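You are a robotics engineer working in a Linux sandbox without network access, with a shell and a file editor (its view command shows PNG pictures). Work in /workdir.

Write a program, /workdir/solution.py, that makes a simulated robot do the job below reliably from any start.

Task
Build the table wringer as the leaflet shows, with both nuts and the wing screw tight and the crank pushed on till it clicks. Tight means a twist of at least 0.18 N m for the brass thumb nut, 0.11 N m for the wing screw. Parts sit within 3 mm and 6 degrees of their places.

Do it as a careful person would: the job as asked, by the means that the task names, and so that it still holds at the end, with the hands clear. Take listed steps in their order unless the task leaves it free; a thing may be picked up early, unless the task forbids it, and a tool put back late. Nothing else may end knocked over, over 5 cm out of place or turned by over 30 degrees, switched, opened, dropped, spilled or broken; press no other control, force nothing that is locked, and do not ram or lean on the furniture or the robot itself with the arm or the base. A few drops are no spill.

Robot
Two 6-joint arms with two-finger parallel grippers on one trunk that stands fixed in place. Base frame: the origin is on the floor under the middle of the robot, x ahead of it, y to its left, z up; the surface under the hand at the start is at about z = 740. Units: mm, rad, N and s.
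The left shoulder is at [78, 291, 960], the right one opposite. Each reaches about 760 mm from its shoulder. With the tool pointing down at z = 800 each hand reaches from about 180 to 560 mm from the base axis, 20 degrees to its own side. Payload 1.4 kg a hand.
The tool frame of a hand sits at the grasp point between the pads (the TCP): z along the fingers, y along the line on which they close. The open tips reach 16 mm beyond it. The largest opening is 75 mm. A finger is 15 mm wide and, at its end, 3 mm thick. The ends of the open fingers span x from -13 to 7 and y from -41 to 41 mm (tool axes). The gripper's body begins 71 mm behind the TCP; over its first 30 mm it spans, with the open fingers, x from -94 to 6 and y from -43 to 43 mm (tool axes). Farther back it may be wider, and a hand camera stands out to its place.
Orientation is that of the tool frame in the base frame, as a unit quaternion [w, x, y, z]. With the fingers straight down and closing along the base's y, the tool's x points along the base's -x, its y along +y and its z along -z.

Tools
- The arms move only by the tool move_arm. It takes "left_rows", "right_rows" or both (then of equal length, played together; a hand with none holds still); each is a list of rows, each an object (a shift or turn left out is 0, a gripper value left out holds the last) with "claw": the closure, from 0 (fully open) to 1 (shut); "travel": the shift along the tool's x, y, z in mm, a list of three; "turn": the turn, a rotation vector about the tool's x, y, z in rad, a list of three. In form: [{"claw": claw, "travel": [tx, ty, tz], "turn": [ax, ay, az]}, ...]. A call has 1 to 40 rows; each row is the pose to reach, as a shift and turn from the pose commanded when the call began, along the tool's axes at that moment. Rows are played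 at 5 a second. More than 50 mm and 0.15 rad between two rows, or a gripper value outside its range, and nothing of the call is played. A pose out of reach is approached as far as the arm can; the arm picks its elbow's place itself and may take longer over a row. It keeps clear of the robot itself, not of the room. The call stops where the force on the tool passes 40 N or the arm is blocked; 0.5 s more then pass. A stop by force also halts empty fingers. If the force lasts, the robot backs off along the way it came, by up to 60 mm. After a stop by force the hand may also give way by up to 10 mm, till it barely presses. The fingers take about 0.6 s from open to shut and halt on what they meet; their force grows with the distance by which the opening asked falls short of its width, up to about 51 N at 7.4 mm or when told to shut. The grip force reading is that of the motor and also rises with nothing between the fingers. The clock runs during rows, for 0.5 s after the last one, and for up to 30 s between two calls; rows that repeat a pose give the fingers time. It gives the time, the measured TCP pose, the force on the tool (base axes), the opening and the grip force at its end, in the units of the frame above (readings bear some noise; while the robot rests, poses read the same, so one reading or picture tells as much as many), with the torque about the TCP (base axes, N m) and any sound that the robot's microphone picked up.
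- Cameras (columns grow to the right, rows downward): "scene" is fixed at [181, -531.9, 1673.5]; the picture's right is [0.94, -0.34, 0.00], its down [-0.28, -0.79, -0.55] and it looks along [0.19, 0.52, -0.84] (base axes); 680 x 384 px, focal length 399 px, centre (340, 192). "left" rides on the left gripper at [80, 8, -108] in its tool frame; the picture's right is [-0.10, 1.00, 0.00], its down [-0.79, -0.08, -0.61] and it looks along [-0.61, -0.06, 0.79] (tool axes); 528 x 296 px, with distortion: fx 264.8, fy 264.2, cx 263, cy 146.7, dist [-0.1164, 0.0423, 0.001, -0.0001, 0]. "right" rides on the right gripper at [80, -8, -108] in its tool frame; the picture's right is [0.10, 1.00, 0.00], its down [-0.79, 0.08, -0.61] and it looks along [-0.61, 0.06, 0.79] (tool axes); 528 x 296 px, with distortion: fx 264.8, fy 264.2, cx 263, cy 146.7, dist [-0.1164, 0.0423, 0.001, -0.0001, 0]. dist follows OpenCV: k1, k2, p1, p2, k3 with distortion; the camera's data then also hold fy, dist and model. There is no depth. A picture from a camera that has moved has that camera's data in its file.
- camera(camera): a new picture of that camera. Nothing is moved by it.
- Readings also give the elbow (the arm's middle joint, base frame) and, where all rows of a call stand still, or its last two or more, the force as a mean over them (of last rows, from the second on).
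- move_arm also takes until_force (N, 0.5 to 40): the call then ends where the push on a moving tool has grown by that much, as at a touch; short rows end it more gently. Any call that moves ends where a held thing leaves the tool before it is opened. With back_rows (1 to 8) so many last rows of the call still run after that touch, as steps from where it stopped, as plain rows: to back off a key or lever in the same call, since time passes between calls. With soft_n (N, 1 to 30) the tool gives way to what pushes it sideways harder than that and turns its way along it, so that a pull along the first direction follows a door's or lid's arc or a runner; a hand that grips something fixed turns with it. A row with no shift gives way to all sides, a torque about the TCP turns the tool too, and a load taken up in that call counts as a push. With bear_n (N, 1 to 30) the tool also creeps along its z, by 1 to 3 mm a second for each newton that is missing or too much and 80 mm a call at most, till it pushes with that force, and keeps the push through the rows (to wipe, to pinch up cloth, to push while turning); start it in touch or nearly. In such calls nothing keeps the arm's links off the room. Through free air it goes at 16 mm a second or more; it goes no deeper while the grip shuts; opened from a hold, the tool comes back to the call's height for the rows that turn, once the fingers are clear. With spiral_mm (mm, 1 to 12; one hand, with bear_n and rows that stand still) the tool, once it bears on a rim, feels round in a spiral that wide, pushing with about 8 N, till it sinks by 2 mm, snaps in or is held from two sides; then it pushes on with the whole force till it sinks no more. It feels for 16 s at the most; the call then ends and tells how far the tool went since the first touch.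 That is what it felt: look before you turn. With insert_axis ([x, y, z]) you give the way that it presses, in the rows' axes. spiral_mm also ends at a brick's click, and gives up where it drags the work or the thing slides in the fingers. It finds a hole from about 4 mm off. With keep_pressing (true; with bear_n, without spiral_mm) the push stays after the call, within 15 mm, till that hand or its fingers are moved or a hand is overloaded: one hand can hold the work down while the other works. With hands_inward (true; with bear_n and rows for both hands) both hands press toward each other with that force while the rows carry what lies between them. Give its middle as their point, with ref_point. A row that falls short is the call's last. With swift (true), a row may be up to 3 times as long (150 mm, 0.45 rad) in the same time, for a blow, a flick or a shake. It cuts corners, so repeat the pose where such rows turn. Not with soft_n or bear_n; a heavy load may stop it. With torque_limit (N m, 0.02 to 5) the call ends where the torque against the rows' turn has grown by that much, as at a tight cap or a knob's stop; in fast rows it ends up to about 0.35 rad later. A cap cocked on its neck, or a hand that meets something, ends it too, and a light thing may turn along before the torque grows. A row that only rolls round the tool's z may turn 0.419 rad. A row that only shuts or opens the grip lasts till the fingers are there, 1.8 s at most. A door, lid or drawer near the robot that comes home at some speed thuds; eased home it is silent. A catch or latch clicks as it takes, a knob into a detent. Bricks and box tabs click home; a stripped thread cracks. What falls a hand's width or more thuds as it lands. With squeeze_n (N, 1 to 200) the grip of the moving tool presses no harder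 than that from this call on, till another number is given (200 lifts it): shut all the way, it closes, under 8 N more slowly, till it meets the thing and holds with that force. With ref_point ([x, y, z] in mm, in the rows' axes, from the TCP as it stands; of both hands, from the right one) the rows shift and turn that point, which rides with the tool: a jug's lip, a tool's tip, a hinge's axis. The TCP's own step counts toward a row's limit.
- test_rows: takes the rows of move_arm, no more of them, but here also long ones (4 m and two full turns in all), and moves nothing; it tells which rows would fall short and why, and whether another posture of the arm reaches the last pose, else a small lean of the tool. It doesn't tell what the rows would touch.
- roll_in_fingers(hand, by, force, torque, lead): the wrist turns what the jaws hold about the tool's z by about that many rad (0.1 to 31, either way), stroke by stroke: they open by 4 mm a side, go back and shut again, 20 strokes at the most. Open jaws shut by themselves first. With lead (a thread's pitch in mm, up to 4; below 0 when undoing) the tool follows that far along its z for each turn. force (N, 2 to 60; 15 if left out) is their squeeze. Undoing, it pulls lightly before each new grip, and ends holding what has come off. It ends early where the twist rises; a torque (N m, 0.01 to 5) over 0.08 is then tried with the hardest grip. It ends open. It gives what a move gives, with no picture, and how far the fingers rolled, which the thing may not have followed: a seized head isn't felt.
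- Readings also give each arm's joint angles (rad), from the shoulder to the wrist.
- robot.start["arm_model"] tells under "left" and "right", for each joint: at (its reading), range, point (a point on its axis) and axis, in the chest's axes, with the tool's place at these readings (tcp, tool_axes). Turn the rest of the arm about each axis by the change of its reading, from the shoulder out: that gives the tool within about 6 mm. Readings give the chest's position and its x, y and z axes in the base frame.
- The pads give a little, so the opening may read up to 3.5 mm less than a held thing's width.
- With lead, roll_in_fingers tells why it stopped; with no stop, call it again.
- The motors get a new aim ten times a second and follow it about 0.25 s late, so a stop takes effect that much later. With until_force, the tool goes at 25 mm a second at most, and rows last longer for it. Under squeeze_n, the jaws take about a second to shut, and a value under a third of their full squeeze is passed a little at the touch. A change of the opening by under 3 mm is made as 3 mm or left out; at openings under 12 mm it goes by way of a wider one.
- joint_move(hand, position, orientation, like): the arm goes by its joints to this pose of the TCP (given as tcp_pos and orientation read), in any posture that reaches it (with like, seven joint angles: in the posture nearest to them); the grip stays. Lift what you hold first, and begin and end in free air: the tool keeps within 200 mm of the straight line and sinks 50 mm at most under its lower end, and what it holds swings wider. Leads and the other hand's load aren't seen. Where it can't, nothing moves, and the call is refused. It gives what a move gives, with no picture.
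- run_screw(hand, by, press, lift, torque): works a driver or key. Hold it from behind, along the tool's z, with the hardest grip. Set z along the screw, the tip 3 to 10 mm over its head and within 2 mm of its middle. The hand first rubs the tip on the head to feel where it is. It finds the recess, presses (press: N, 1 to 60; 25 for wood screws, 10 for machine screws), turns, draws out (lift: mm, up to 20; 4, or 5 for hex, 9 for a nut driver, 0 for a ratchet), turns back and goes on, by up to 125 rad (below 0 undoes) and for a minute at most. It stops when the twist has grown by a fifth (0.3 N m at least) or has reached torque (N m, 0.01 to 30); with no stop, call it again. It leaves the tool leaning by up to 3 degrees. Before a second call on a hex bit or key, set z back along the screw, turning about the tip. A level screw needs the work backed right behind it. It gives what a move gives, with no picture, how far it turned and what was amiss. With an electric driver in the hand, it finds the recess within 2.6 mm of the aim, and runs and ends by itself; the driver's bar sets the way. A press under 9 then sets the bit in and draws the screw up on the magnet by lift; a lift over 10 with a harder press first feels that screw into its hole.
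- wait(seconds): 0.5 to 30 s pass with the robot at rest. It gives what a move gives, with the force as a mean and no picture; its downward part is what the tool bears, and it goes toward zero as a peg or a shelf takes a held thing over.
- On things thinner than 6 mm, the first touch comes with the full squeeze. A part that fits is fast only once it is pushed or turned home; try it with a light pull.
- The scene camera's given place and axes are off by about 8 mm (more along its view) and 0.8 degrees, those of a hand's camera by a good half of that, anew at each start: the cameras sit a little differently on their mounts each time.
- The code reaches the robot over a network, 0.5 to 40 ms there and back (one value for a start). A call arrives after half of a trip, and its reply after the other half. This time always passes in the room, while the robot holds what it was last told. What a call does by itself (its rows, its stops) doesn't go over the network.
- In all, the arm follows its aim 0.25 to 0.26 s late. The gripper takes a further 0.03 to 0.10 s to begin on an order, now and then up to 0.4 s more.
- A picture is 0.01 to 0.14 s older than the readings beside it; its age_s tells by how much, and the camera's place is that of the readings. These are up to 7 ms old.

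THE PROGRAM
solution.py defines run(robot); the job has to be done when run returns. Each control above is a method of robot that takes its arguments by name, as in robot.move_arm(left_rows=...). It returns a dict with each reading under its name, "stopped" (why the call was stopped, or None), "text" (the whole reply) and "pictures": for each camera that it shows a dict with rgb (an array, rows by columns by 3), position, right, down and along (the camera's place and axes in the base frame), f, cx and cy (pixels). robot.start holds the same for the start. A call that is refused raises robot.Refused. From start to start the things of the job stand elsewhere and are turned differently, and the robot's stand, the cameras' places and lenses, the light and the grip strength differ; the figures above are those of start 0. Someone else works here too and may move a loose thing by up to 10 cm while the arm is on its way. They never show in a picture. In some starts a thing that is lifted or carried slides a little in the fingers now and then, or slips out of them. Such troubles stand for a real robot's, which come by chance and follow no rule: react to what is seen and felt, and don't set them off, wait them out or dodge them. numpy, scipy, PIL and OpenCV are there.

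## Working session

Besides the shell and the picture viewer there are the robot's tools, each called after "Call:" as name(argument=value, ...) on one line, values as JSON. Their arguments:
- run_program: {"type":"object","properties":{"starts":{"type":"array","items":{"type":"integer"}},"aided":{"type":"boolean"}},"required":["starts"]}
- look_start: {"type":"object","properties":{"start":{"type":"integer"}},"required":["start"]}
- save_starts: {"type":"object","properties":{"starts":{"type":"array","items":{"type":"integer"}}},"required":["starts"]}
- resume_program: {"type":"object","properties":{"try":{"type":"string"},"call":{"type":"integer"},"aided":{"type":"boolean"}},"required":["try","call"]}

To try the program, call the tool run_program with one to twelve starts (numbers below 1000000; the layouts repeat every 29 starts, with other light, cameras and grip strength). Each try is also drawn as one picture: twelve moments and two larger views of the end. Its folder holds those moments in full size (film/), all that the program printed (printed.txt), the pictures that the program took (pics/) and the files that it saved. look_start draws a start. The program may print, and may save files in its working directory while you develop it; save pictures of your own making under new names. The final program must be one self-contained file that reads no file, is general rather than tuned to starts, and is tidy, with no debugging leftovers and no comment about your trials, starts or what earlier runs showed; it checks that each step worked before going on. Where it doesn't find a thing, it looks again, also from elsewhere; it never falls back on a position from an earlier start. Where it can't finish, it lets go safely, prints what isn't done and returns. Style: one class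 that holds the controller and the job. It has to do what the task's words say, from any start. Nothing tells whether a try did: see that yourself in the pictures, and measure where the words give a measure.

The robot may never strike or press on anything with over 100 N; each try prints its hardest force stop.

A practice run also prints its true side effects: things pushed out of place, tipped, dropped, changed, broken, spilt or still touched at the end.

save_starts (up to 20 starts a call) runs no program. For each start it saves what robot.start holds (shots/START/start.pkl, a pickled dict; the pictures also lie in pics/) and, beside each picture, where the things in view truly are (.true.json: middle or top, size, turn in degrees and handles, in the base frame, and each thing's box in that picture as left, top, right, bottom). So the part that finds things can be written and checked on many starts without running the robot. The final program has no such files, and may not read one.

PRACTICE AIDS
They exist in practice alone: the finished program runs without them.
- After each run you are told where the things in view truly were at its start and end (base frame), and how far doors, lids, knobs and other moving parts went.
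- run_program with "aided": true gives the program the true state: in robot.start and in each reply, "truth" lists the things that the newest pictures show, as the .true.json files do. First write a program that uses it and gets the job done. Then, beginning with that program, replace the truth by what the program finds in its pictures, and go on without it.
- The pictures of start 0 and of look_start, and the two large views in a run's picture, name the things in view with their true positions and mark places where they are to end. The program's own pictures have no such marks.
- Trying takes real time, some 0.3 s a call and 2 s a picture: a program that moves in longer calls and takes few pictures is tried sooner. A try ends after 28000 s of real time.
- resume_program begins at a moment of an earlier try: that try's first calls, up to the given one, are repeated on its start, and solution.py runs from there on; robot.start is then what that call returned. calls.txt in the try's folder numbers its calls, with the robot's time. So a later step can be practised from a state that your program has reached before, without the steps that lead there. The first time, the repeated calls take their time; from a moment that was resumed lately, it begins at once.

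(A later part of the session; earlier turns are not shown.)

View /workdir/tmp/a.png

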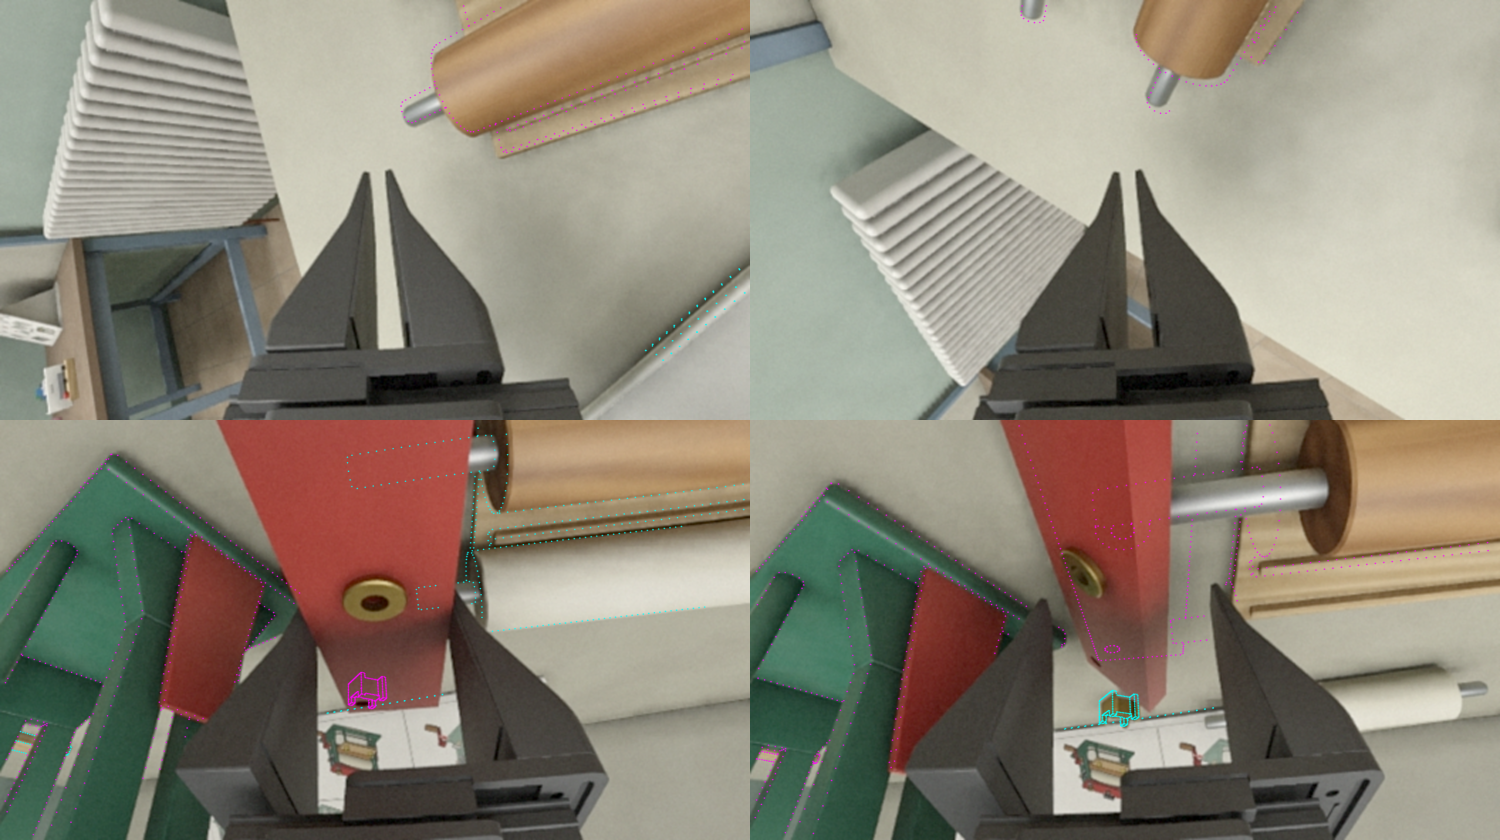

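```bash
cd /workdir; wc -l src/*.py; cat src/a_head.py src/b_geometry.py src/c_arm.py
```

```text
    30 src/a_head.py
    94 src/b_geometry.py
   125 src/c_arm.py
   125 src/d_shapes.py
   120 src/e_parts.py
   328 src/f_picture.py
   192 src/fz_grips.py
   130 src/g_filter.py
   165 src/h_find.py
   262 src/i_motion.py
   248 src/j_plan.py
   232 src/k_survey.py
   148 src/l_hands.py
   262 src/m_walk.py
   402 src/n_job.py
     4 src/z_run.py
  2867 total
"""Builds the table wringer with two soft arms and their hand cameras.

Every part has a solid model. Models are fitted to the edges in the pictures, and one Kalman
filter keeps both the places of the things and the errors of the arms. Grips and paths are
chosen by checking reach and clearance against the same models. Units are mm, rad, N and s.
"""
import re
from contextlib import suppress
from functools import lru_cache
from itertools import product
from types import SimpleNamespace as Record

import cv2
import numpy as np
from scipy.ndimage import map_coordinates
from scipy.sparse.csgraph import dijkstra
from scipy.spatial.transform import Rotation

DEG = np.pi / 180
TABLE = 740.0
HANDS = ("left", "right")
SIDE = {"left": 1, "right": -1}
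OTHER = {"left": "right", "right": "left"}
OPEN = 75.0


class Setback(Exception):
    """A step went wrong, and may be tried again."""


# ---------------------------------------------------------------------------------------------
# Poses are 4 x 4 matrices; all of these functions also take stacks of them.

def shift(x, y=None, z=None):
    p = np.asarray(x, float) if y is None else np.stack(np.broadcast_arrays(x, y, z), -1)
    T = np.tile(np.eye(4), p.shape[:-1] + (1, 1))
    T[..., :3, 3] = p
    return T


def spin(axis, angle):
    i, j = {"x": (1, 2), "y": (2, 0), "z": (0, 1)}[axis]
    T = np.tile(np.eye(4), np.shape(angle) + (1, 1))
    T[..., i, i] = T[..., j, j] = np.cos(angle)
    T[..., j, i] = np.sin(angle)
    T[..., i, j] = -np.sin(angle)
    return T


def twist(v):
    """The pose with the shift v[:3] and the rotation vector v[3:]."""
    v = np.array(v, float)
    T = shift(v[..., :3])
    turn = Rotation.from_rotvec(v[..., 3:].reshape(-1, 3))
    T[..., :3, :3] = turn.as_matrix().reshape(v.shape[:-1] + (3, 3))
    return T


def untwist(T):
    turn = Rotation.from_matrix(T[..., :3, :3].reshape(-1, 3, 3)).as_rotvec()
    return np.concatenate([T[..., :3, 3], turn.reshape(T.shape[:-2] + (3,))], -1)


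def inv(T):
    back = np.swapaxes(T[..., :3, :3], -1, -2)
    out = shift(-(back @ T[..., :3, 3:])[..., 0])
    out[..., :3, :3] = back
    return out


def apply(T, points):
    points = np.asarray(points, float)
    if points.ndim == 1:
        return T[..., :3, :3] @ points + T[..., :3, 3]
    return points @ np.swapaxes(T[..., :3, :3], -1, -2) + T[..., None, :3, 3]


def norm(v):
    return np.linalg.norm(v, axis=-1)


def unit(v):
    return np.asarray(v, float) / np.maximum(norm(v), 1e-9)[..., None]


def wrap(angle, period=2 * np.pi):
    return (angle + period / 2) % period - period / 2


def yaw_of(T):
    return np.arctan2(T[..., 1, 0] - T[..., 0, 1], T[..., 0, 0] + T[..., 1, 1])


def flat(x, y, yaw, z=TABLE):
    return shift(x, y, z) @ spin("z", yaw)


def about(point, turn):
    """The motion that turns by `turn` about a point."""
    return shift(point) @ turn @ shift(-np.asarray(point, float))


def between(A, B, steps):
    """Poses on the straight way from A to B, without A."""
    return A @ twist(np.outer(np.arange(1, steps + 1) / steps, untwist(inv(A) @ B)))


def apply_planes(planes, points):
    """How far points lie outside a convex outline in x and y, given by its planes."""
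    return (points[..., :2] @ planes[:, :2].T + planes[:, 2]).max(-1)


def outside(points, zone):
    """How far points lie outside a rectangle (x from, x to, half its width in y)."""
    x, y = points[..., 0], points[..., 1]
    dx, dy = np.maximum(zone[0] - x, x - zone[1]), abs(y) - zone[2]
    return np.where((dx > 0) & (dy > 0), np.hypot(dx, dy), np.maximum(dx, dy))


def grid(*axes):
    """All combinations of the given values, one array for each axis."""
    return [a.ravel() for a in np.meshgrid(*axes, indexing="ij")]


# ---------------------------------------------------------------------------------------------
# The arm. Its six angles are: turret, shoulder, elbow, wrist pitch, wrist yaw and roll.

DOWN = np.diag([-1.0, 1.0, -1.0, 1.0])
WRIST_TO_TCP = np.array([-44.0, 0.0, -166.3])
JOINT_LIMITS = np.array([1.7, 2.059, 2.9, 1.536, 1.536, 2.059])
UPPER_ARM, FOREARM, FOREARM_BEND = 264.0, np.hypot(245, 60), np.arctan2(60, 245)
LINK_MASSES = ((1.3, (0, 0, 140)), (1.0, (130, 0, 50)), (0.45, (10, 0, -55)),
               (0.4, (0, 0, -20)), (0.7, (-10, 0, -90)))

# The errors of an arm that the filter estimates, and how large they may be at first.
OFFSET, LOCAL, FLEX, STAND, TOOL = (slice(0, 6), slice(6, 12), slice(12, 16), slice(16, 21),
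                                    slice(21, 26))
ARM_SPREAD = np.r_[np.array([1.2, 1.2, 1.2, 2.2, 2.2, 2.2]) * DEG, [0.1 * DEG] * 6,
                   np.array([0.1, 0.1, 0.3, 0.5]) * DEG, [7, 7, 5, 0.7 * DEG, 0.7 * DEG],
                   [1, 1, 1, 0.2 * DEG, 0.2 * DEG]]
ARM_USUAL = np.r_[np.zeros(12), np.array([0.05, 0.05, 0.3, 1.0]) * DEG, np.zeros(10)]


def shoulder(hand):
    return np.array([60.0, 300.0 * SIDE[hand], 960.0])


def links(hand, q):
    """The poses of the five links beyond the turret."""
    q = np.moveaxis(q, -1, 0)
    upper = shift(shoulder(hand)) @ spin("z", q[0]) @ shift(20, 0, 0) @ spin("y", q[1])
    fore = upper @ shift(0, 0, UPPER_ARM) @ spin("y", q[2] - np.pi / 2)
    pitch = fore @ shift(245, 0, 60) @ spin("y", q[3] - np.pi / 2)
    yaw = pitch @ shift(0, 0, -74) @ spin("x", q[4])
    return [upper, fore, pitch, yaw, yaw @ spin("z", q[5])]


def forward(hand, q):
    return links(hand, q)[-1] @ shift(WRIST_TO_TCP) @ DOWN


def inverse(hand, T):
    """The angles for a tool pose, and how far they stay from their limits (below 0: too far)."""
    M = (T @ DOWN)[..., :3, :3]
    wrist = T[..., :3, 3] - M @ WRIST_TO_TCP - shoulder(hand)
    turret = np.arctan2(wrist[..., 1], wrist[..., 0])
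    N = spin("z", -turret)[..., :3, :3] @ M
    yaw = -np.arcsin(np.clip(N[..., 1, 2], -1, 1))
    lean = np.arctan2(N[..., 0, 2], N[..., 2, 2])
    roll = np.arctan2(N[..., 1, 0], N[..., 1, 1])
    out = norm(wrist[..., :2]) - 20 + 74 * np.sin(lean)
    up = wrist[..., 2] + 74 * np.cos(lean)
    span = np.hypot(out, up)
    bend = np.arccos(np.clip((span ** 2 - UPPER_ARM ** 2 - FOREARM ** 2)
                             / (2 * UPPER_ARM * FOREARM), -1, 1))
    lift = np.arctan2(out, up) - np.arctan2(FOREARM * np.sin(bend),
                                            UPPER_ARM + FOREARM * np.cos(bend))
    elbow = bend + FOREARM_BEND
    pitch = lean + np.pi - lift - elbow
    q = np.stack([turret, lift, elbow, pitch, yaw, roll], -1)
    return q, np.min([(JOINT_LIMITS - abs(q)).min(-1), lift + 1.2, (UPPER_ARM + FOREARM - span) / 150], 0)


def joint_span(a, b):
    """Roughly how far the hand goes between two postures."""
    return norm((a - b) * (330, 330, 300, 200, 170, 120))


def true_tool(hand, q, errors):
    """Where the tool truly is when the joints read q."""
    frames = links(hand, q)
    torques = []
    for joint, axis in enumerate((1, 1, 1, 0)):
        lever = sum(mass * (apply(T, centre) - frames[joint][..., :3, 3])
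                    for T, (mass, centre) in zip(frames[joint:], LINK_MASSES[joint:]))
        torques.append((np.cross(lever, [0, 0, -9.81e-3]) * frames[joint][..., :3, axis]).sum(-1))
    bent = q + errors[..., OFFSET] + errors[..., LOCAL]
    bent[..., 1:5] += errors[..., FLEX] * np.stack(torques, -1)
    none = np.zeros(errors.shape[:-1] + (1,))
    stand = about(shoulder(hand), twist(np.concatenate([errors[..., STAND], none], -1)))
    return stand @ forward(hand, bent) @ twist(np.concatenate([errors[..., TOOL], none], -1))


def pointing(hand, x, y, z, yaw, tilt):
    """A tool pose; y and the yaw (degrees) count toward the hand's own side."""
    return flat(x, y * SIDE[hand], yaw * SIDE[hand] * DEG, z) @ spin("y", -tilt * DEG) @ DOWN


PARKED = {hand: pointing(hand, 220, 520, 1020, 40, 10) for hand in HANDS}

# Cuts through a finger: place along the tool's z, reach along its -x, thickness.
FINGER = np.array([(16, -4.5, 2.8), (1, -17, 5.3), (-12, -29, 7.5), (-30, -48, 14.5),
                   (-50, -90, 23), (-65, -94, 29)])
FINGER_BACK = 6.5
CAMERA_MOUNT = {"left": (79.8, 7.9, -108.2, -0.4969, -0.5472, 1.602),
                "right": (79.8, -7.8, -107.0, -0.5339, -0.4835, 1.4159)}


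def finger_cuts(width, side):
    """The four corners of each cut through one finger."""
    return np.array([[(x, side * (width / 2 + y), z) for x in (reach, FINGER_BACK) for y in (0, t)]
                     for z, reach, t in FINGER])


@lru_cache(None)
def hand_balls(hand, width):
    """The hand as balls (x, y, z, radius) in the tool's axes."""
    balls = []
    for z in (14.6, 10, 5, 0, -5, -11, -17, -24, -31, -39, -48, -56):
        reach, thick = (np.interp(-z, -FINGER[:, 0], FINGER[:, k]) for k in (1, 2))
        r = min(thick / 2, 9)
        for x in np.linspace(reach + r, FINGER_BACK - r, int((FINGER_BACK - reach) / (r + 2)) + 1):
            for y in {r, thick - r}:
                balls += [(x, side * (width / 2 + y), z, r) for side in (1, -1)]
    balls += [(x, y, z, 9) for x in np.linspace(-85, -2, 7) for y in np.linspace(-40, 40, 7)
              for z in (-66, -78)]
    balls += [(-44, 0, z, 33) for z in (-105, -130, -155, -180)]
    eye = 8 * SIDE[hand]
    balls += [(x, eye * x / 80, -117, 9) for x in (0, 15, 30, 45, 60, 72)]
    balls.append((87, eye, -117, 21))
    return np.array(balls)


# Balls round the forearm and the wrist: link, centre and radius.
ARM_BALLS = [(1, (x, 0, 60), 40) for x in (40, 90, 140, 195)] + [
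    (1, (245, 20, 60), 38), (1, (245, -20, 60), 38),
    (2, (0, 0, -35), 36), (2, (0, 0, -74), 36), (2, (35, 0, -74), 33), (2, (62, 0, -74), 33)]
```

```bash
cd /workdir; cat src/fz_grips.py src/h_find.py
```

```text
# ---------------------------------------------------------------------------------------------
# How each part may be gripped, and where it belongs.

def grips(points, yaws, tilts, width, depths=(9,), leans=(0,), best=10):
    """Tool poses in a part's axes that pinch it at a depth beyond the TCP; angles in degrees."""
    k, yaw, tilt, lean, depth = grid(range(len(points)), yaws, tilts, leans, depths)
    at = np.array(points, float)[k]
    poses = (shift(at) @ spin("z", yaw * DEG) @ spin("x", lean * DEG) @ spin("y", -tilt * DEG)
             @ DOWN @ shift(0, 0, -depth))
    return Record(poses=poses, width=width, tilts=tilt, leans=lean, costs=(
        ((tilt - best) / 45) ** 2 + (at[:, 0] / 50) ** 2 + abs(lean) / 30 + (depth - depths[0]) / 4))


def joined(*sets):
    return Record(width=sets[0].width, **{key: np.concatenate([vars(one)[key] for one in sets])
                                          for key in ("poses", "tilts", "leans", "costs")})


def clear_of_crank(choice, opening, back=0):
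    """Those of some tool poses at which the fingers, drawn back along x, are clear of the crank."""
    balls = hand_balls("left", opening)
    centres = apply(shift(back, 0, 0) @ choice.poses, balls[:, :3])
    gaps = distance(SHAPES["crank"], centres.reshape(-1, 3)).reshape(len(centres), -1) - balls[:, 3]
    return Record(**{key: value[gaps.min(1) > 2] if np.ndim(value) else value
                     for key, value in vars(choice).items()})


def two_sided(choice):
    """Grips from above, and their mirror images from below."""
    mirrored = np.diag([1, 1, -1, 1]) @ choice.poses @ np.diag([1, -1, 1, 1])
    return joined(choice, Record(**{**vars(choice), "poses": mirrored}))


def pushes():
    """Tool poses in the crank's axes that put the edge of the shut fingertips on the end of its hub."""
    side, slope, roll = grid(np.arange(-120, 121, 20), np.arange(15, 76, 10), np.arange(0, 360, 30))
    turns = spin("x", side * DEG) @ spin("z", -slope * DEG) @ spin("y", -90 * DEG) @ spin("z", roll * DEG)
    tips = (1, 0, 16) - np.clip(4 * turns[:, 0, :3], -1, 1) * (5.5, 2.8, 0)
    return clear_of_crank(Record(poses=shift(21.4, 0, 0) @ turns @ shift(-tips), costs=slope / 60), 0, 4)


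PUSHES = pushes()
TILTS = (-30, -20, -10, 0, 10, 20, 30, 38, 45)
ROLLER_GRIPS = grips([(x, 0, 0) for x in (-40, -20, 0, 20, 40)], (0, 180), TILTS[1:], 44, (4, 9, 12))
GRIPS = {
    "pan": grips([(x, 48.6, 13) for x in (-43, -20, 0, 20, 43)], (0, 180), TILTS[1:], 2.7),
    "bearing": grips([(0, 0, 15)], (90,), TILTS, 25.2, best=0),
    "wooden roller": ROLLER_GRIPS,
    "top roller": ROLLER_GRIPS,
    "block": grips([(0, 0, 21)], (90,), TILTS, 24.8),
    "spring": grips([(0, 0, 19)], (0,), TILTS, 12, (6,)),
    "beam": grips([(x, 0, 12) for x in (-20, 0, 20)], (0,), TILTS, 54, (7,)),
    "collar": grips([(0, 0, 10.5)], (0,), TILTS[1:], 19, (9.5,)),
    "nut": grips([(0, 0, 13)], (0,), TILTS[1:], 26.7, (7,)),
    "screw": grips([(0, 0, 51.5)], (90,), (-90, -70, -50, -42, 0, 42, 50, 70, 90), 49, (12,), best=0),
    "board": joined(
        grips([(x, 0, 10.5) for x in (-40, -20, 0, 20, 40)], (0,), TILTS[1:], 50, (9.5,)),
        *(grips([(x, 0, 6) for x in (-15, 0, 15)], (0,), (0, 15, 30, 45), 50, (depth,), (-lean, lean))
          for lean, depth in ((25, 2), (32, -1)))),
    "guide": grips([(0, 0, 15)], (0,), TILTS, 20.2, (7,)),
    "crank": two_sided(clear_of_crank(grips([(15.4, y, 0) for y in range(21, 42, 4)], (90, -90),
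                                            (-45, -38) + TILTS + (50,), 7.5, (9, 12)), 16)),
}


def tugs(points, opening, overs=(3, 6), corner=0, rolls=0):
    """Tool poses with the fingertips as low as some points, and reaching more or less far over them.

    On a square thing with corners this far out, they bite before they reach its middle. A hand that
    is rolled lifts its camera off the table, so that it can lie flatter and reach farther."""
    k, yaw, tilt, over = grid(range(len(points)), range(0, 360, 10),
                              (-30, -20, -10, 0, 15, 30, 40, 45, 49, 52, 54, 56, 58, 60, 63), overs)
    roll = np.broadcast_to(rolls, len(points))[k]
    tilted = spin("y", -tilt * DEG) @ DOWN @ spin("z", roll * DEG)
    tips = apply(tilted, np.concatenate([finger_cuts(opening, side)[0] for side in SIGNS]))
    poses = (shift(np.array(points)[k]) @ spin("z", yaw * DEG)
             @ shift(over - apply(tilted, finger_cuts(0, 1)[0])[..., 0].max(1), 0, -tips[..., 2].min(1)) @ tilted)
    bite = over + corner * np.sin(abs(45 - yaw % 90) * DEG)
    costs = ((tilt - 10) / 45) ** 2 + 9 * np.maximum(1 - bite / 9, 0) ** 2 + abs(over - 6) / 15 + abs(roll) / 12
    return Record(poses=poses[bite >= 3], costs=costs[bite >= 3], width=opening)


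def pinches(heights, opening, corner=0, rolls=0):
    return tugs([(0, 0, z) for z in heights], opening, np.arange(-9, 10, 2), corner, rolls)


# Rough holds on things as they lie, for those that are out of the reach of all proper grips. The
# flat ones are not pinched, but drawn along under the fingertips.
TUGS = {
    "pan": tugs([(x, y, 6) for s in SIGNS for x, y in ((87.5 * s, 0), (0, 48.6 * s))], 30),
    "bearing": pinches((3, 6), 50, 18), "block": pinches((8, 13, 16, 2.5, 2.5), 46, 18, (0, 0, 0, 28, -28)),
    "nut": pinches((3, 6), 45), "collar": pinches((2.5,), 38), "guide": pinches((5, 10), 40),
    "spring": tugs([(x, 0, 3) for x in (-45, 0, 45)], 34),
    "screw": tugs([(0, 10, 2.5), (0, -8, 2.5)], 74),
    "crank": tugs([(10, 0, 3), (15, 30, 3), (45, 60, 3)], 48),
    "beam": tugs([(x, y, 23) for x in (-70, -30, 30, 70) for y in (-12, 0, 12)], 24, (6,)),
    "board": tugs([(x, y, 19) for x in (-40, -20, 0, 20, 40) for y in (-12, 0, 12)], 24, (6,)),
}
FLAT_THINGS = ("beam", "board")
# What a grip costs that is only a last resort.
POOR = 10

# The motions that leave a part as it was.
HALF_TURNS, ANY_TURN = spin("z", np.array([0, np.pi])), spin("z", np.arange(24) * 15 * DEG)
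ROLLS = spin("x", np.array([0, -9, 9, -17, 17, -24, 24, -31, 31]) * DEG)
ALIKE = {"wooden roller": ROLLS, "top roller": ROLLS, "crank": np.eye(4)[None],
         "collar": ANY_TURN, "nut": ANY_TURN, "guide": ANY_TURN}


def seat(kind, x, y, z, touches, free, drops=(0,), rest=0, bias=0, axis=(0, 0, 1)):
    """A part's place in the frame. It may catch at the heights `touches`, is clear of all at the
    height `free`, and may be let go `drops` above its place and `bias` along x from it; a thread
    holds it up by `rest`."""
    level = np.dot((x, y, z), axis)
    return Record(kind=kind, pose=shift(x, y, z) @ spin("x", -90 * DEG * axis[0]), drops=drops,
                  touches=np.subtract(touches, level), free=free - level, rest=rest,
                  bias=np.array([bias, 0, 0]), axis=np.array(axis, float))


STEPS = [
    [seat("pan", 0, 0, 14, (176, 118, 88, 37), 234, (0, 8, 16, 25))],
    [seat("bearing", 100 * s, 0, 58, (176,), 228, (20, 30, 40, 50, 60, 70), bias=s) for s in SIGNS],
    [seat("wooden roller", 0, 0, 80, (182, 101), 234, (0, 8))],
    [seat("top roller", 0, 0, 124, (182,), 234)],
    [seat("block", 100 * s, 0, 123.5, (176, 168), 228, (12, 18, 26), bias=s) for s in SIGNS],
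    [seat("spring", 0, 0, 145, (176,), 224)],
    [seat("beam", 0, 0, 176, (219,), 234)],
    [seat("collar", *stud, 192, (219,), 234) for stud in STUDS],
    [seat("nut", *stud, 204, (219,), 234, rest=8) for stud in STUDS],
    [seat("screw", 0, 0, 167, (196.1,), 211, rest=9)],
    [seat("board", 0, PIN_Y, 88, (99,), 114), seat("board", 0, -PIN_Y, 88, (118,), 133)],
    [seat("guide", PIN_X * s, -PIN_Y, 100, (118,), 133) for s in SIGNS],
    [seat("crank", 118.5, 0, 80, (138,), 160, axis=(1, 0, 0))],
]
# Shifts along the camera's line of sight, for further tries at a part that catches.
ASIDES = (0, 0, 2.5, -2.5)
# How the parts may be turned in their seats; the crank hangs askew till it is pushed home.
WOBBLES = {"screw": spin("z", np.arange(-45, 45, 5) * DEG),
           "crank": twist(np.outer(np.arange(-8, 9, 4).repeat(3), (0, 0, 0, DEG, 0, 0))
                          + np.outer((0, 5, 9) * 5, (0, 0, 0, 0, 0, DEG)))}
# How far off their seats the parts may lie that nothing centres.
LOOSE = {"pan": 2.4, "spring": 3.0}
# Where a threaded part is pinched to be turned, the least width that it has there, the angle after
# which it looks the same to the fingers, and the twist (N m) to which it is brought.
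PITCH = 1.25
THREADS = {"nut": Record(height=13, depth=7, opening=42, least=21, sector=5 * DEG, twist=0.3),
           "screw": Record(height=51.5, depth=7, opening=64, least=10, sector=90 * DEG, twist=0.25)}

# The frame is too heavy to be carried or dragged, but one end of it can be lifted and swung round.
# From these stations (x, yaw and a range of y) the arms reach all of its seats.
STATIONS = np.array([flat(x, y, yaw * DEG) for x, yaws, first, last in (
    (350, (35, 215), -140, 10), (350, (46, 226), -140, 120), (350, (55, 235), -180, 220),
    (364, (28,), -130, 240), (378, (34, 214), -130, 10), (378, (45, 225), -180, 240),
    (378, (55, 64, 235, 244), -180, 70), (406, (35, 215), 30, 240), (406, (46, 226), -180, 10),
    (406, (57, 237), -180, 70), (436, (50, 230), -200, -150), (436, (35, 215), 130, 240))
    for yaw in yaws for y in range(first, last + 1, 25)])
CHEEKS = np.array([(100.0, 0, 0), (-100.0, 0, 0)])
CHEEK_GRIPS = (grips([(100, 17 * s, 160) for s in SIGNS], (90, -90), (0, 20, 35), 15),
               grips([(100, 0, 160)], (0, 180), (0, 20, 35), 53.2))
HEAVE = 30
FOOTPRINT, WORK_ZONE = (-124.6, 115, 69.3), (-155, 205, 100)
LANDMARKS = skin("frame", 14)[::4]
FIXTURES = ("leaflet", "cradle", "holder")


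def apart(poses, others):
    """For two stacks of the frame's poses, how far its two cheeks have to go from one to the other."""
    a, b = ((apply(T, CHEEKS) @ (1, 1j, 0)).astype("c8") for T in (poses, others))
    return abs(a[:, None, 0] - b[:, 0]) + abs(a[:, None, 1] - b[:, 1])


def swinging(end, angle, shares):
    """The frame's motion while one end swings; it turns on the leading corner of the other."""
    x, y = np.where(end > 0, FOOTPRINT[0], FOOTPRINT[1]), 55 * end * np.sign(angle)
    return about(np.stack([x, y, 0 * x], -1), spin("z", angle * shares))


def thing_at(kind, pose):
    return Record(kind=kind, model=SHAPES[kind], pose=pose, hand=None, seat=None, sits=False,
                  lost=False, unsure=False, snags=0)


# The things to be found, the larger ones first, and the first views of each hand.
GROUPS = [{"beam": 1, "pan": 1, "wooden roller": 1, "spring": 1}, {"top roller": 1},
          {"board": 2, "crank": 1},
          {"holder": 1, "screw": 1, "block": 2, "bearing": 2, "nut": 2, "guide": 2, "collar": 2}]
VIEWS = [(240, 480, 1020, 20, 3), (330, 480, 1060, 15, 15), (330, 400, 1025, 85, 0),
         (330, 200, 1025, 60, 0), (330, 120, 1060, -15, 15), (240, 130, 1020, -20, 3),
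         (330, 330, 1025, -80, 0), (300, 520, 1020, -60, 0)]


CELLS = np.stack(grid(np.arange(170, 730, 20), np.arange(-720, 721, 20), TABLE + 8), 1)
    # -- finding things by their colours and shapes ---------------------------------------------

    def on_level(self, pic, pixels, z):
        """The points at height z that pixels show."""
        eye = self.eye(pic)
        rays = ray(pic, pixels) @ eye[:3, :3].T
        return eye[:3, 3] + rays * (z - eye[2, 3]) / np.minimum(rays[..., 2:], -1e-3)

    def free_pixels(self, pic, but=None):
        """The pixels that neither the hand nor a known thing explains."""
        if pic.odds is None:
            coarse = np.stack(np.meshgrid(*(np.arange(4, n, 8) for n in pic.size)), -1)
            points = self.on_level(pic, coarse, TABLE)
            inside = (abs(points[..., 0] - 470) < 230) & (abs(points[..., 1]) < 560)
            ground = cv2.resize(inside.astype("u1"), tuple(pic.size), interpolation=cv2.INTER_NEAREST)
            pic.odds = colour_odds(pic, (ground > 0) & ~pic.hidden)
        taken = np.zeros(pic.hidden.shape, "u1")
        for model, T in self.occluders(pic, but):
            if but is None or (model is not SHAPES["cradle"] and norm(apply(T, model.middle)) < norm(
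                    apply(inv(self.eye(pic)) @ but.pose, but.model.middle)) + 30):
                image, origin = paint(pic, model, T)
                taken |= cut_out((image >= 0).astype("u1"), -origin, taken.shape)
        return (~pic.hidden & (cv2.dilate(taken, np.ones((3, 3))) == 0)).astype("f4")

    def slide(self, pic, free, kind, poses, window):
        """The best of some poses, moved along the table to where the thing's colours are."""
        model, eye = SHAPES[kind], self.eye(pic)
        matches = [match_colours(pic, free, model, inv(eye) @ pose, window) for pose in poses]
        best = int(np.argmax([m.gain for m in matches]))
        match, middle = matches[best], apply(poses[best], model.middle)
        target = self.on_level(pic, project(pic, apply(match.T, model.middle)), middle[2])
        match.pose = shift(target - middle) @ poses[best]
        return match

    def guesses(self, pic, free, kind, lying, tried):
        """Poses at which a thing of this kind may lie, from the patches of its colour."""
        model, folds, eye = SHAPES[kind], FOLDS.get(kind, 2), self.eye(pic)
        middle = apply(lying, model.middle)
        stuff = "hole" if kind == "collar" else model.stuffs[0]
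        mask = ((pic.odds[stuff] > 0.3) & (free > 0)).astype("u1")
        if kind != "collar":
            mask = cv2.morphologyEx(mask, cv2.MORPH_CLOSE, np.ones((3, 3)))
        _, _, stats, centres = cv2.connectedComponentsWithStats(mask)
        for area, centre in zip(stats[1:, cv2.CC_STAT_AREA], centres[1:]):
            point = self.on_level(pic, centre, TABLE + 0.6 * middle[2])
            if area < 6 or not (110 < point[0] < 900 and abs(point[1]) < 760):
                continue
            place = shift(point[0], point[1], TABLE)
            image, _ = paint(pic, model, inv(eye) @ place @ shift(-middle * (1, 1, 0)) @ lying)
            ratio = area / max((model.stuffs[image] == stuff).sum(), 1)
            if not 0.2 < ratio < (8 if kind == "collar" else 3) or any(
                    norm(point[:2] - old) < 0.35 * model.radius for old in tried):
                continue
            step = np.clip(10 / model.radius, 10 * DEG, 20 * DEG)
            yaws = np.arange(0, 2 * np.pi / folds - 0.01, step) if folds else np.zeros(1)
            scale = pic.focal[0] / norm(point - eye[:3, 3])
            match = self.slide(pic, free, kind, place @ spin("z", yaws) @ shift(-middle * (1, 1, 0))
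                               @ lying, int(0.6 * model.radius * scale) + 3)
            for turns in ((-0.5, 0, 0.5), (-0.25, 0, 0.25)) if folds else ():
                poses = about(apply(match.pose, model.middle), spin("z", np.multiply(turns, step)))
                match = self.slide(pic, free, kind, poses @ match.pose, 6)
            if match.colour > (0 if kind == "collar" else 0.25) and match.sight > 0.3:
                if match.sight > 0.85:
                    tried.append(point[:2])
                yield match.pose

    def judge(self, kind, pose, views):
        """How well a thing at this pose agrees with all pictures, and a bettered pose."""
        model, merits, weights, poses = SHAPES[kind], [], [], []
        for pic, free in views:
            back = inv(self.eye(pic))
            middle = apply(back @ pose, model.middle)
            if middle[2] < 50 or (abs(project(pic, middle) - pic.centre) > pic.centre + 60).any():
                continue
            scale = pic.focal[0] / norm(middle)
            match = self.slide(pic, free, kind, [pose], int(8 * scale) + 2)
            if match.sight < (0.7 if model.radius < 40 else 0.3):
                continue
            R = pose[:3, :3]
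            spread = model.slack.copy()
            spread[:3, :3] += R.T @ np.diag([9, 9, 0.5]) @ R
            spread[3:, 3:] += R.T @ np.diag([3e-5, 3e-5, 0.01]) @ R
            fit = fit_edges(pic, model, back @ match.pose, spread, self.occluders(pic, None),
                            reaches=(2.5,) if model.radius < 40 else (5, 2.5))
            merits.append(fit.share + 0.3 * min(match.colour + 0.6 * (kind == "collar"), 1.3))
            weights.append((scale * match.sight) ** 3)
            turn = yaw_of(inv(back) @ fit.T @ inv(pose))
            centre = apply(inv(back) @ fit.T, model.middle)
            poses.append(shift((centre - apply(pose, model.middle)) * (1, 1, 0))
                         @ about(apply(pose, model.middle), spin("z", turn)) @ pose)
        if not merits:
            return 0, pose
        best = np.argmax(np.multiply(merits, weights))
        return (np.dot(merits, weights) + 0.6 * 0.03) / (sum(weights) + 0.03), poses[best]

    def rests(self, kind):
        """The ways in which a thing that is looked for may lie; the rollers come in their cradle."""
        rests = [LYING.get(kind, np.eye(4))]
        if kind in SUPPORTS:
            rests.append(shift(0, 0, SUPPORTS[kind][1]) @ rests[0])
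        if any(thing.lost for thing in self.all_of(kind)):
            return rests + [FLIPPED_CRANK] * (kind == "crank")
        return rests[1:] if "roller" in kind else rests[:1]

    def has_place(self, kind, pose, found):
        """Whether a thing can lie at a pose, for all that is known of the other things."""
        middle = apply(pose, SHAPES[kind].middle)
        support, height = SUPPORTS.get(kind, (None, 0))
        for other, T in found + [(t.kind, t.pose) for t in self.things if not (t.hand or t.lost)]:
            if other == support:
                over = distance(SHAPES[other], apply(inv(T), [(*middle[:2], TABLE + 4)]))[0] < 2
                if over != (pose[2, 3] - TABLE - LYING.get(kind, np.eye(4))[2, 3] > height / 2):
                    return False
            elif (distance(SHAPES[other], apply(inv(T), [middle]))[0] < 7
                  or (other == kind and norm(middle - apply(T, SHAPES[kind].middle)) < 25)):
                return False
        return True

    def find(self, wanted, pics, thorough):
        """Looks for things ({kind: number}) in pictures; gives (kind, pose) of those it finds."""
        views = [(pic, self.free_pixels(pic)) for pic in pics]
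        rated = []
        for kind in wanted:
            tried, judged = [], []
            for pose in [pose for view, lying in product(views, self.rests(kind))
                         for pose in self.guesses(*view, kind, lying, [] if thorough else tried)]:
                if not any(self.same(kind, pose, old, 6, 0.15) for old in judged):
                    judged.append(pose)
                    rated.append((*self.judge(kind, pose, views), kind))
        found = []
        for merit, pose, kind in sorted(rated, key=lambda r: -r[0]):
            if (merit > (0.85 if SHAPES[kind].radius < 60 else 0.7) and self.has_place(kind, pose, found)
                    and sum(k == kind for k, _ in found) < wanted[kind]):
                found.append((kind, pose))
        return found

    @staticmethod
    def same(kind, A, B, mm, rad):
        folds = FOLDS.get(kind, 2)
        turn = wrap(yaw_of(A @ inv(B)), 2 * np.pi / folds) if folds else 0
        return norm(A[:3, 3] - B[:3, 3]) < mm and abs(turn) < rad

    def locate(self, pic, thing, least=0.55, insist=False):
        """Measures a thing; where its place in the picture is unsure, its colours lead the way."""
        expected, H = self.expect(pic, thing)
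        middle = apply(expected, thing.model.middle)
        if middle[2] < 30 or not in_view(pic, apply(expected, thing.model.points[::5])).any():
            return Record(good=False, count=0, share=0)
        sigma = np.sqrt(np.trace(H[:3] @ self.cov @ H[:3].T)) * pic.focal[0] / norm(middle)
        start = None
        if sigma > 3:
            free, start = self.free_pixels(pic, thing), expected
            for window in (int(min(2.5 * sigma, 70)), 6):
                start = match_colours(pic, free, thing.model, start, window).T
        fit = self.measure(pic, thing, start, least)
        if not fit.good and fit.count and insist:
            x, y, turn = grid(*[np.arange(-9, 9.1, 1.5)] * 2, np.arange(-6, 6.1, 2) / thing.model.radius)
            motions = inv(thing.pose) @ shift(x, y, 0) @ about(thing.pose[:3, 3], spin("z", turn))
            spread = np.diag([1] * 3 + [1e-4] * 3) + thing.model.slack
            start = seek(pic, thing.model, expected, motions @ thing.pose, spread,
                         self.occluders(pic, thing)).T
            self.loosen(thing, 3, 2 / thing.model.radius)
            fit = self.measure(pic, thing, start, least - 0.13)
        return fit
```

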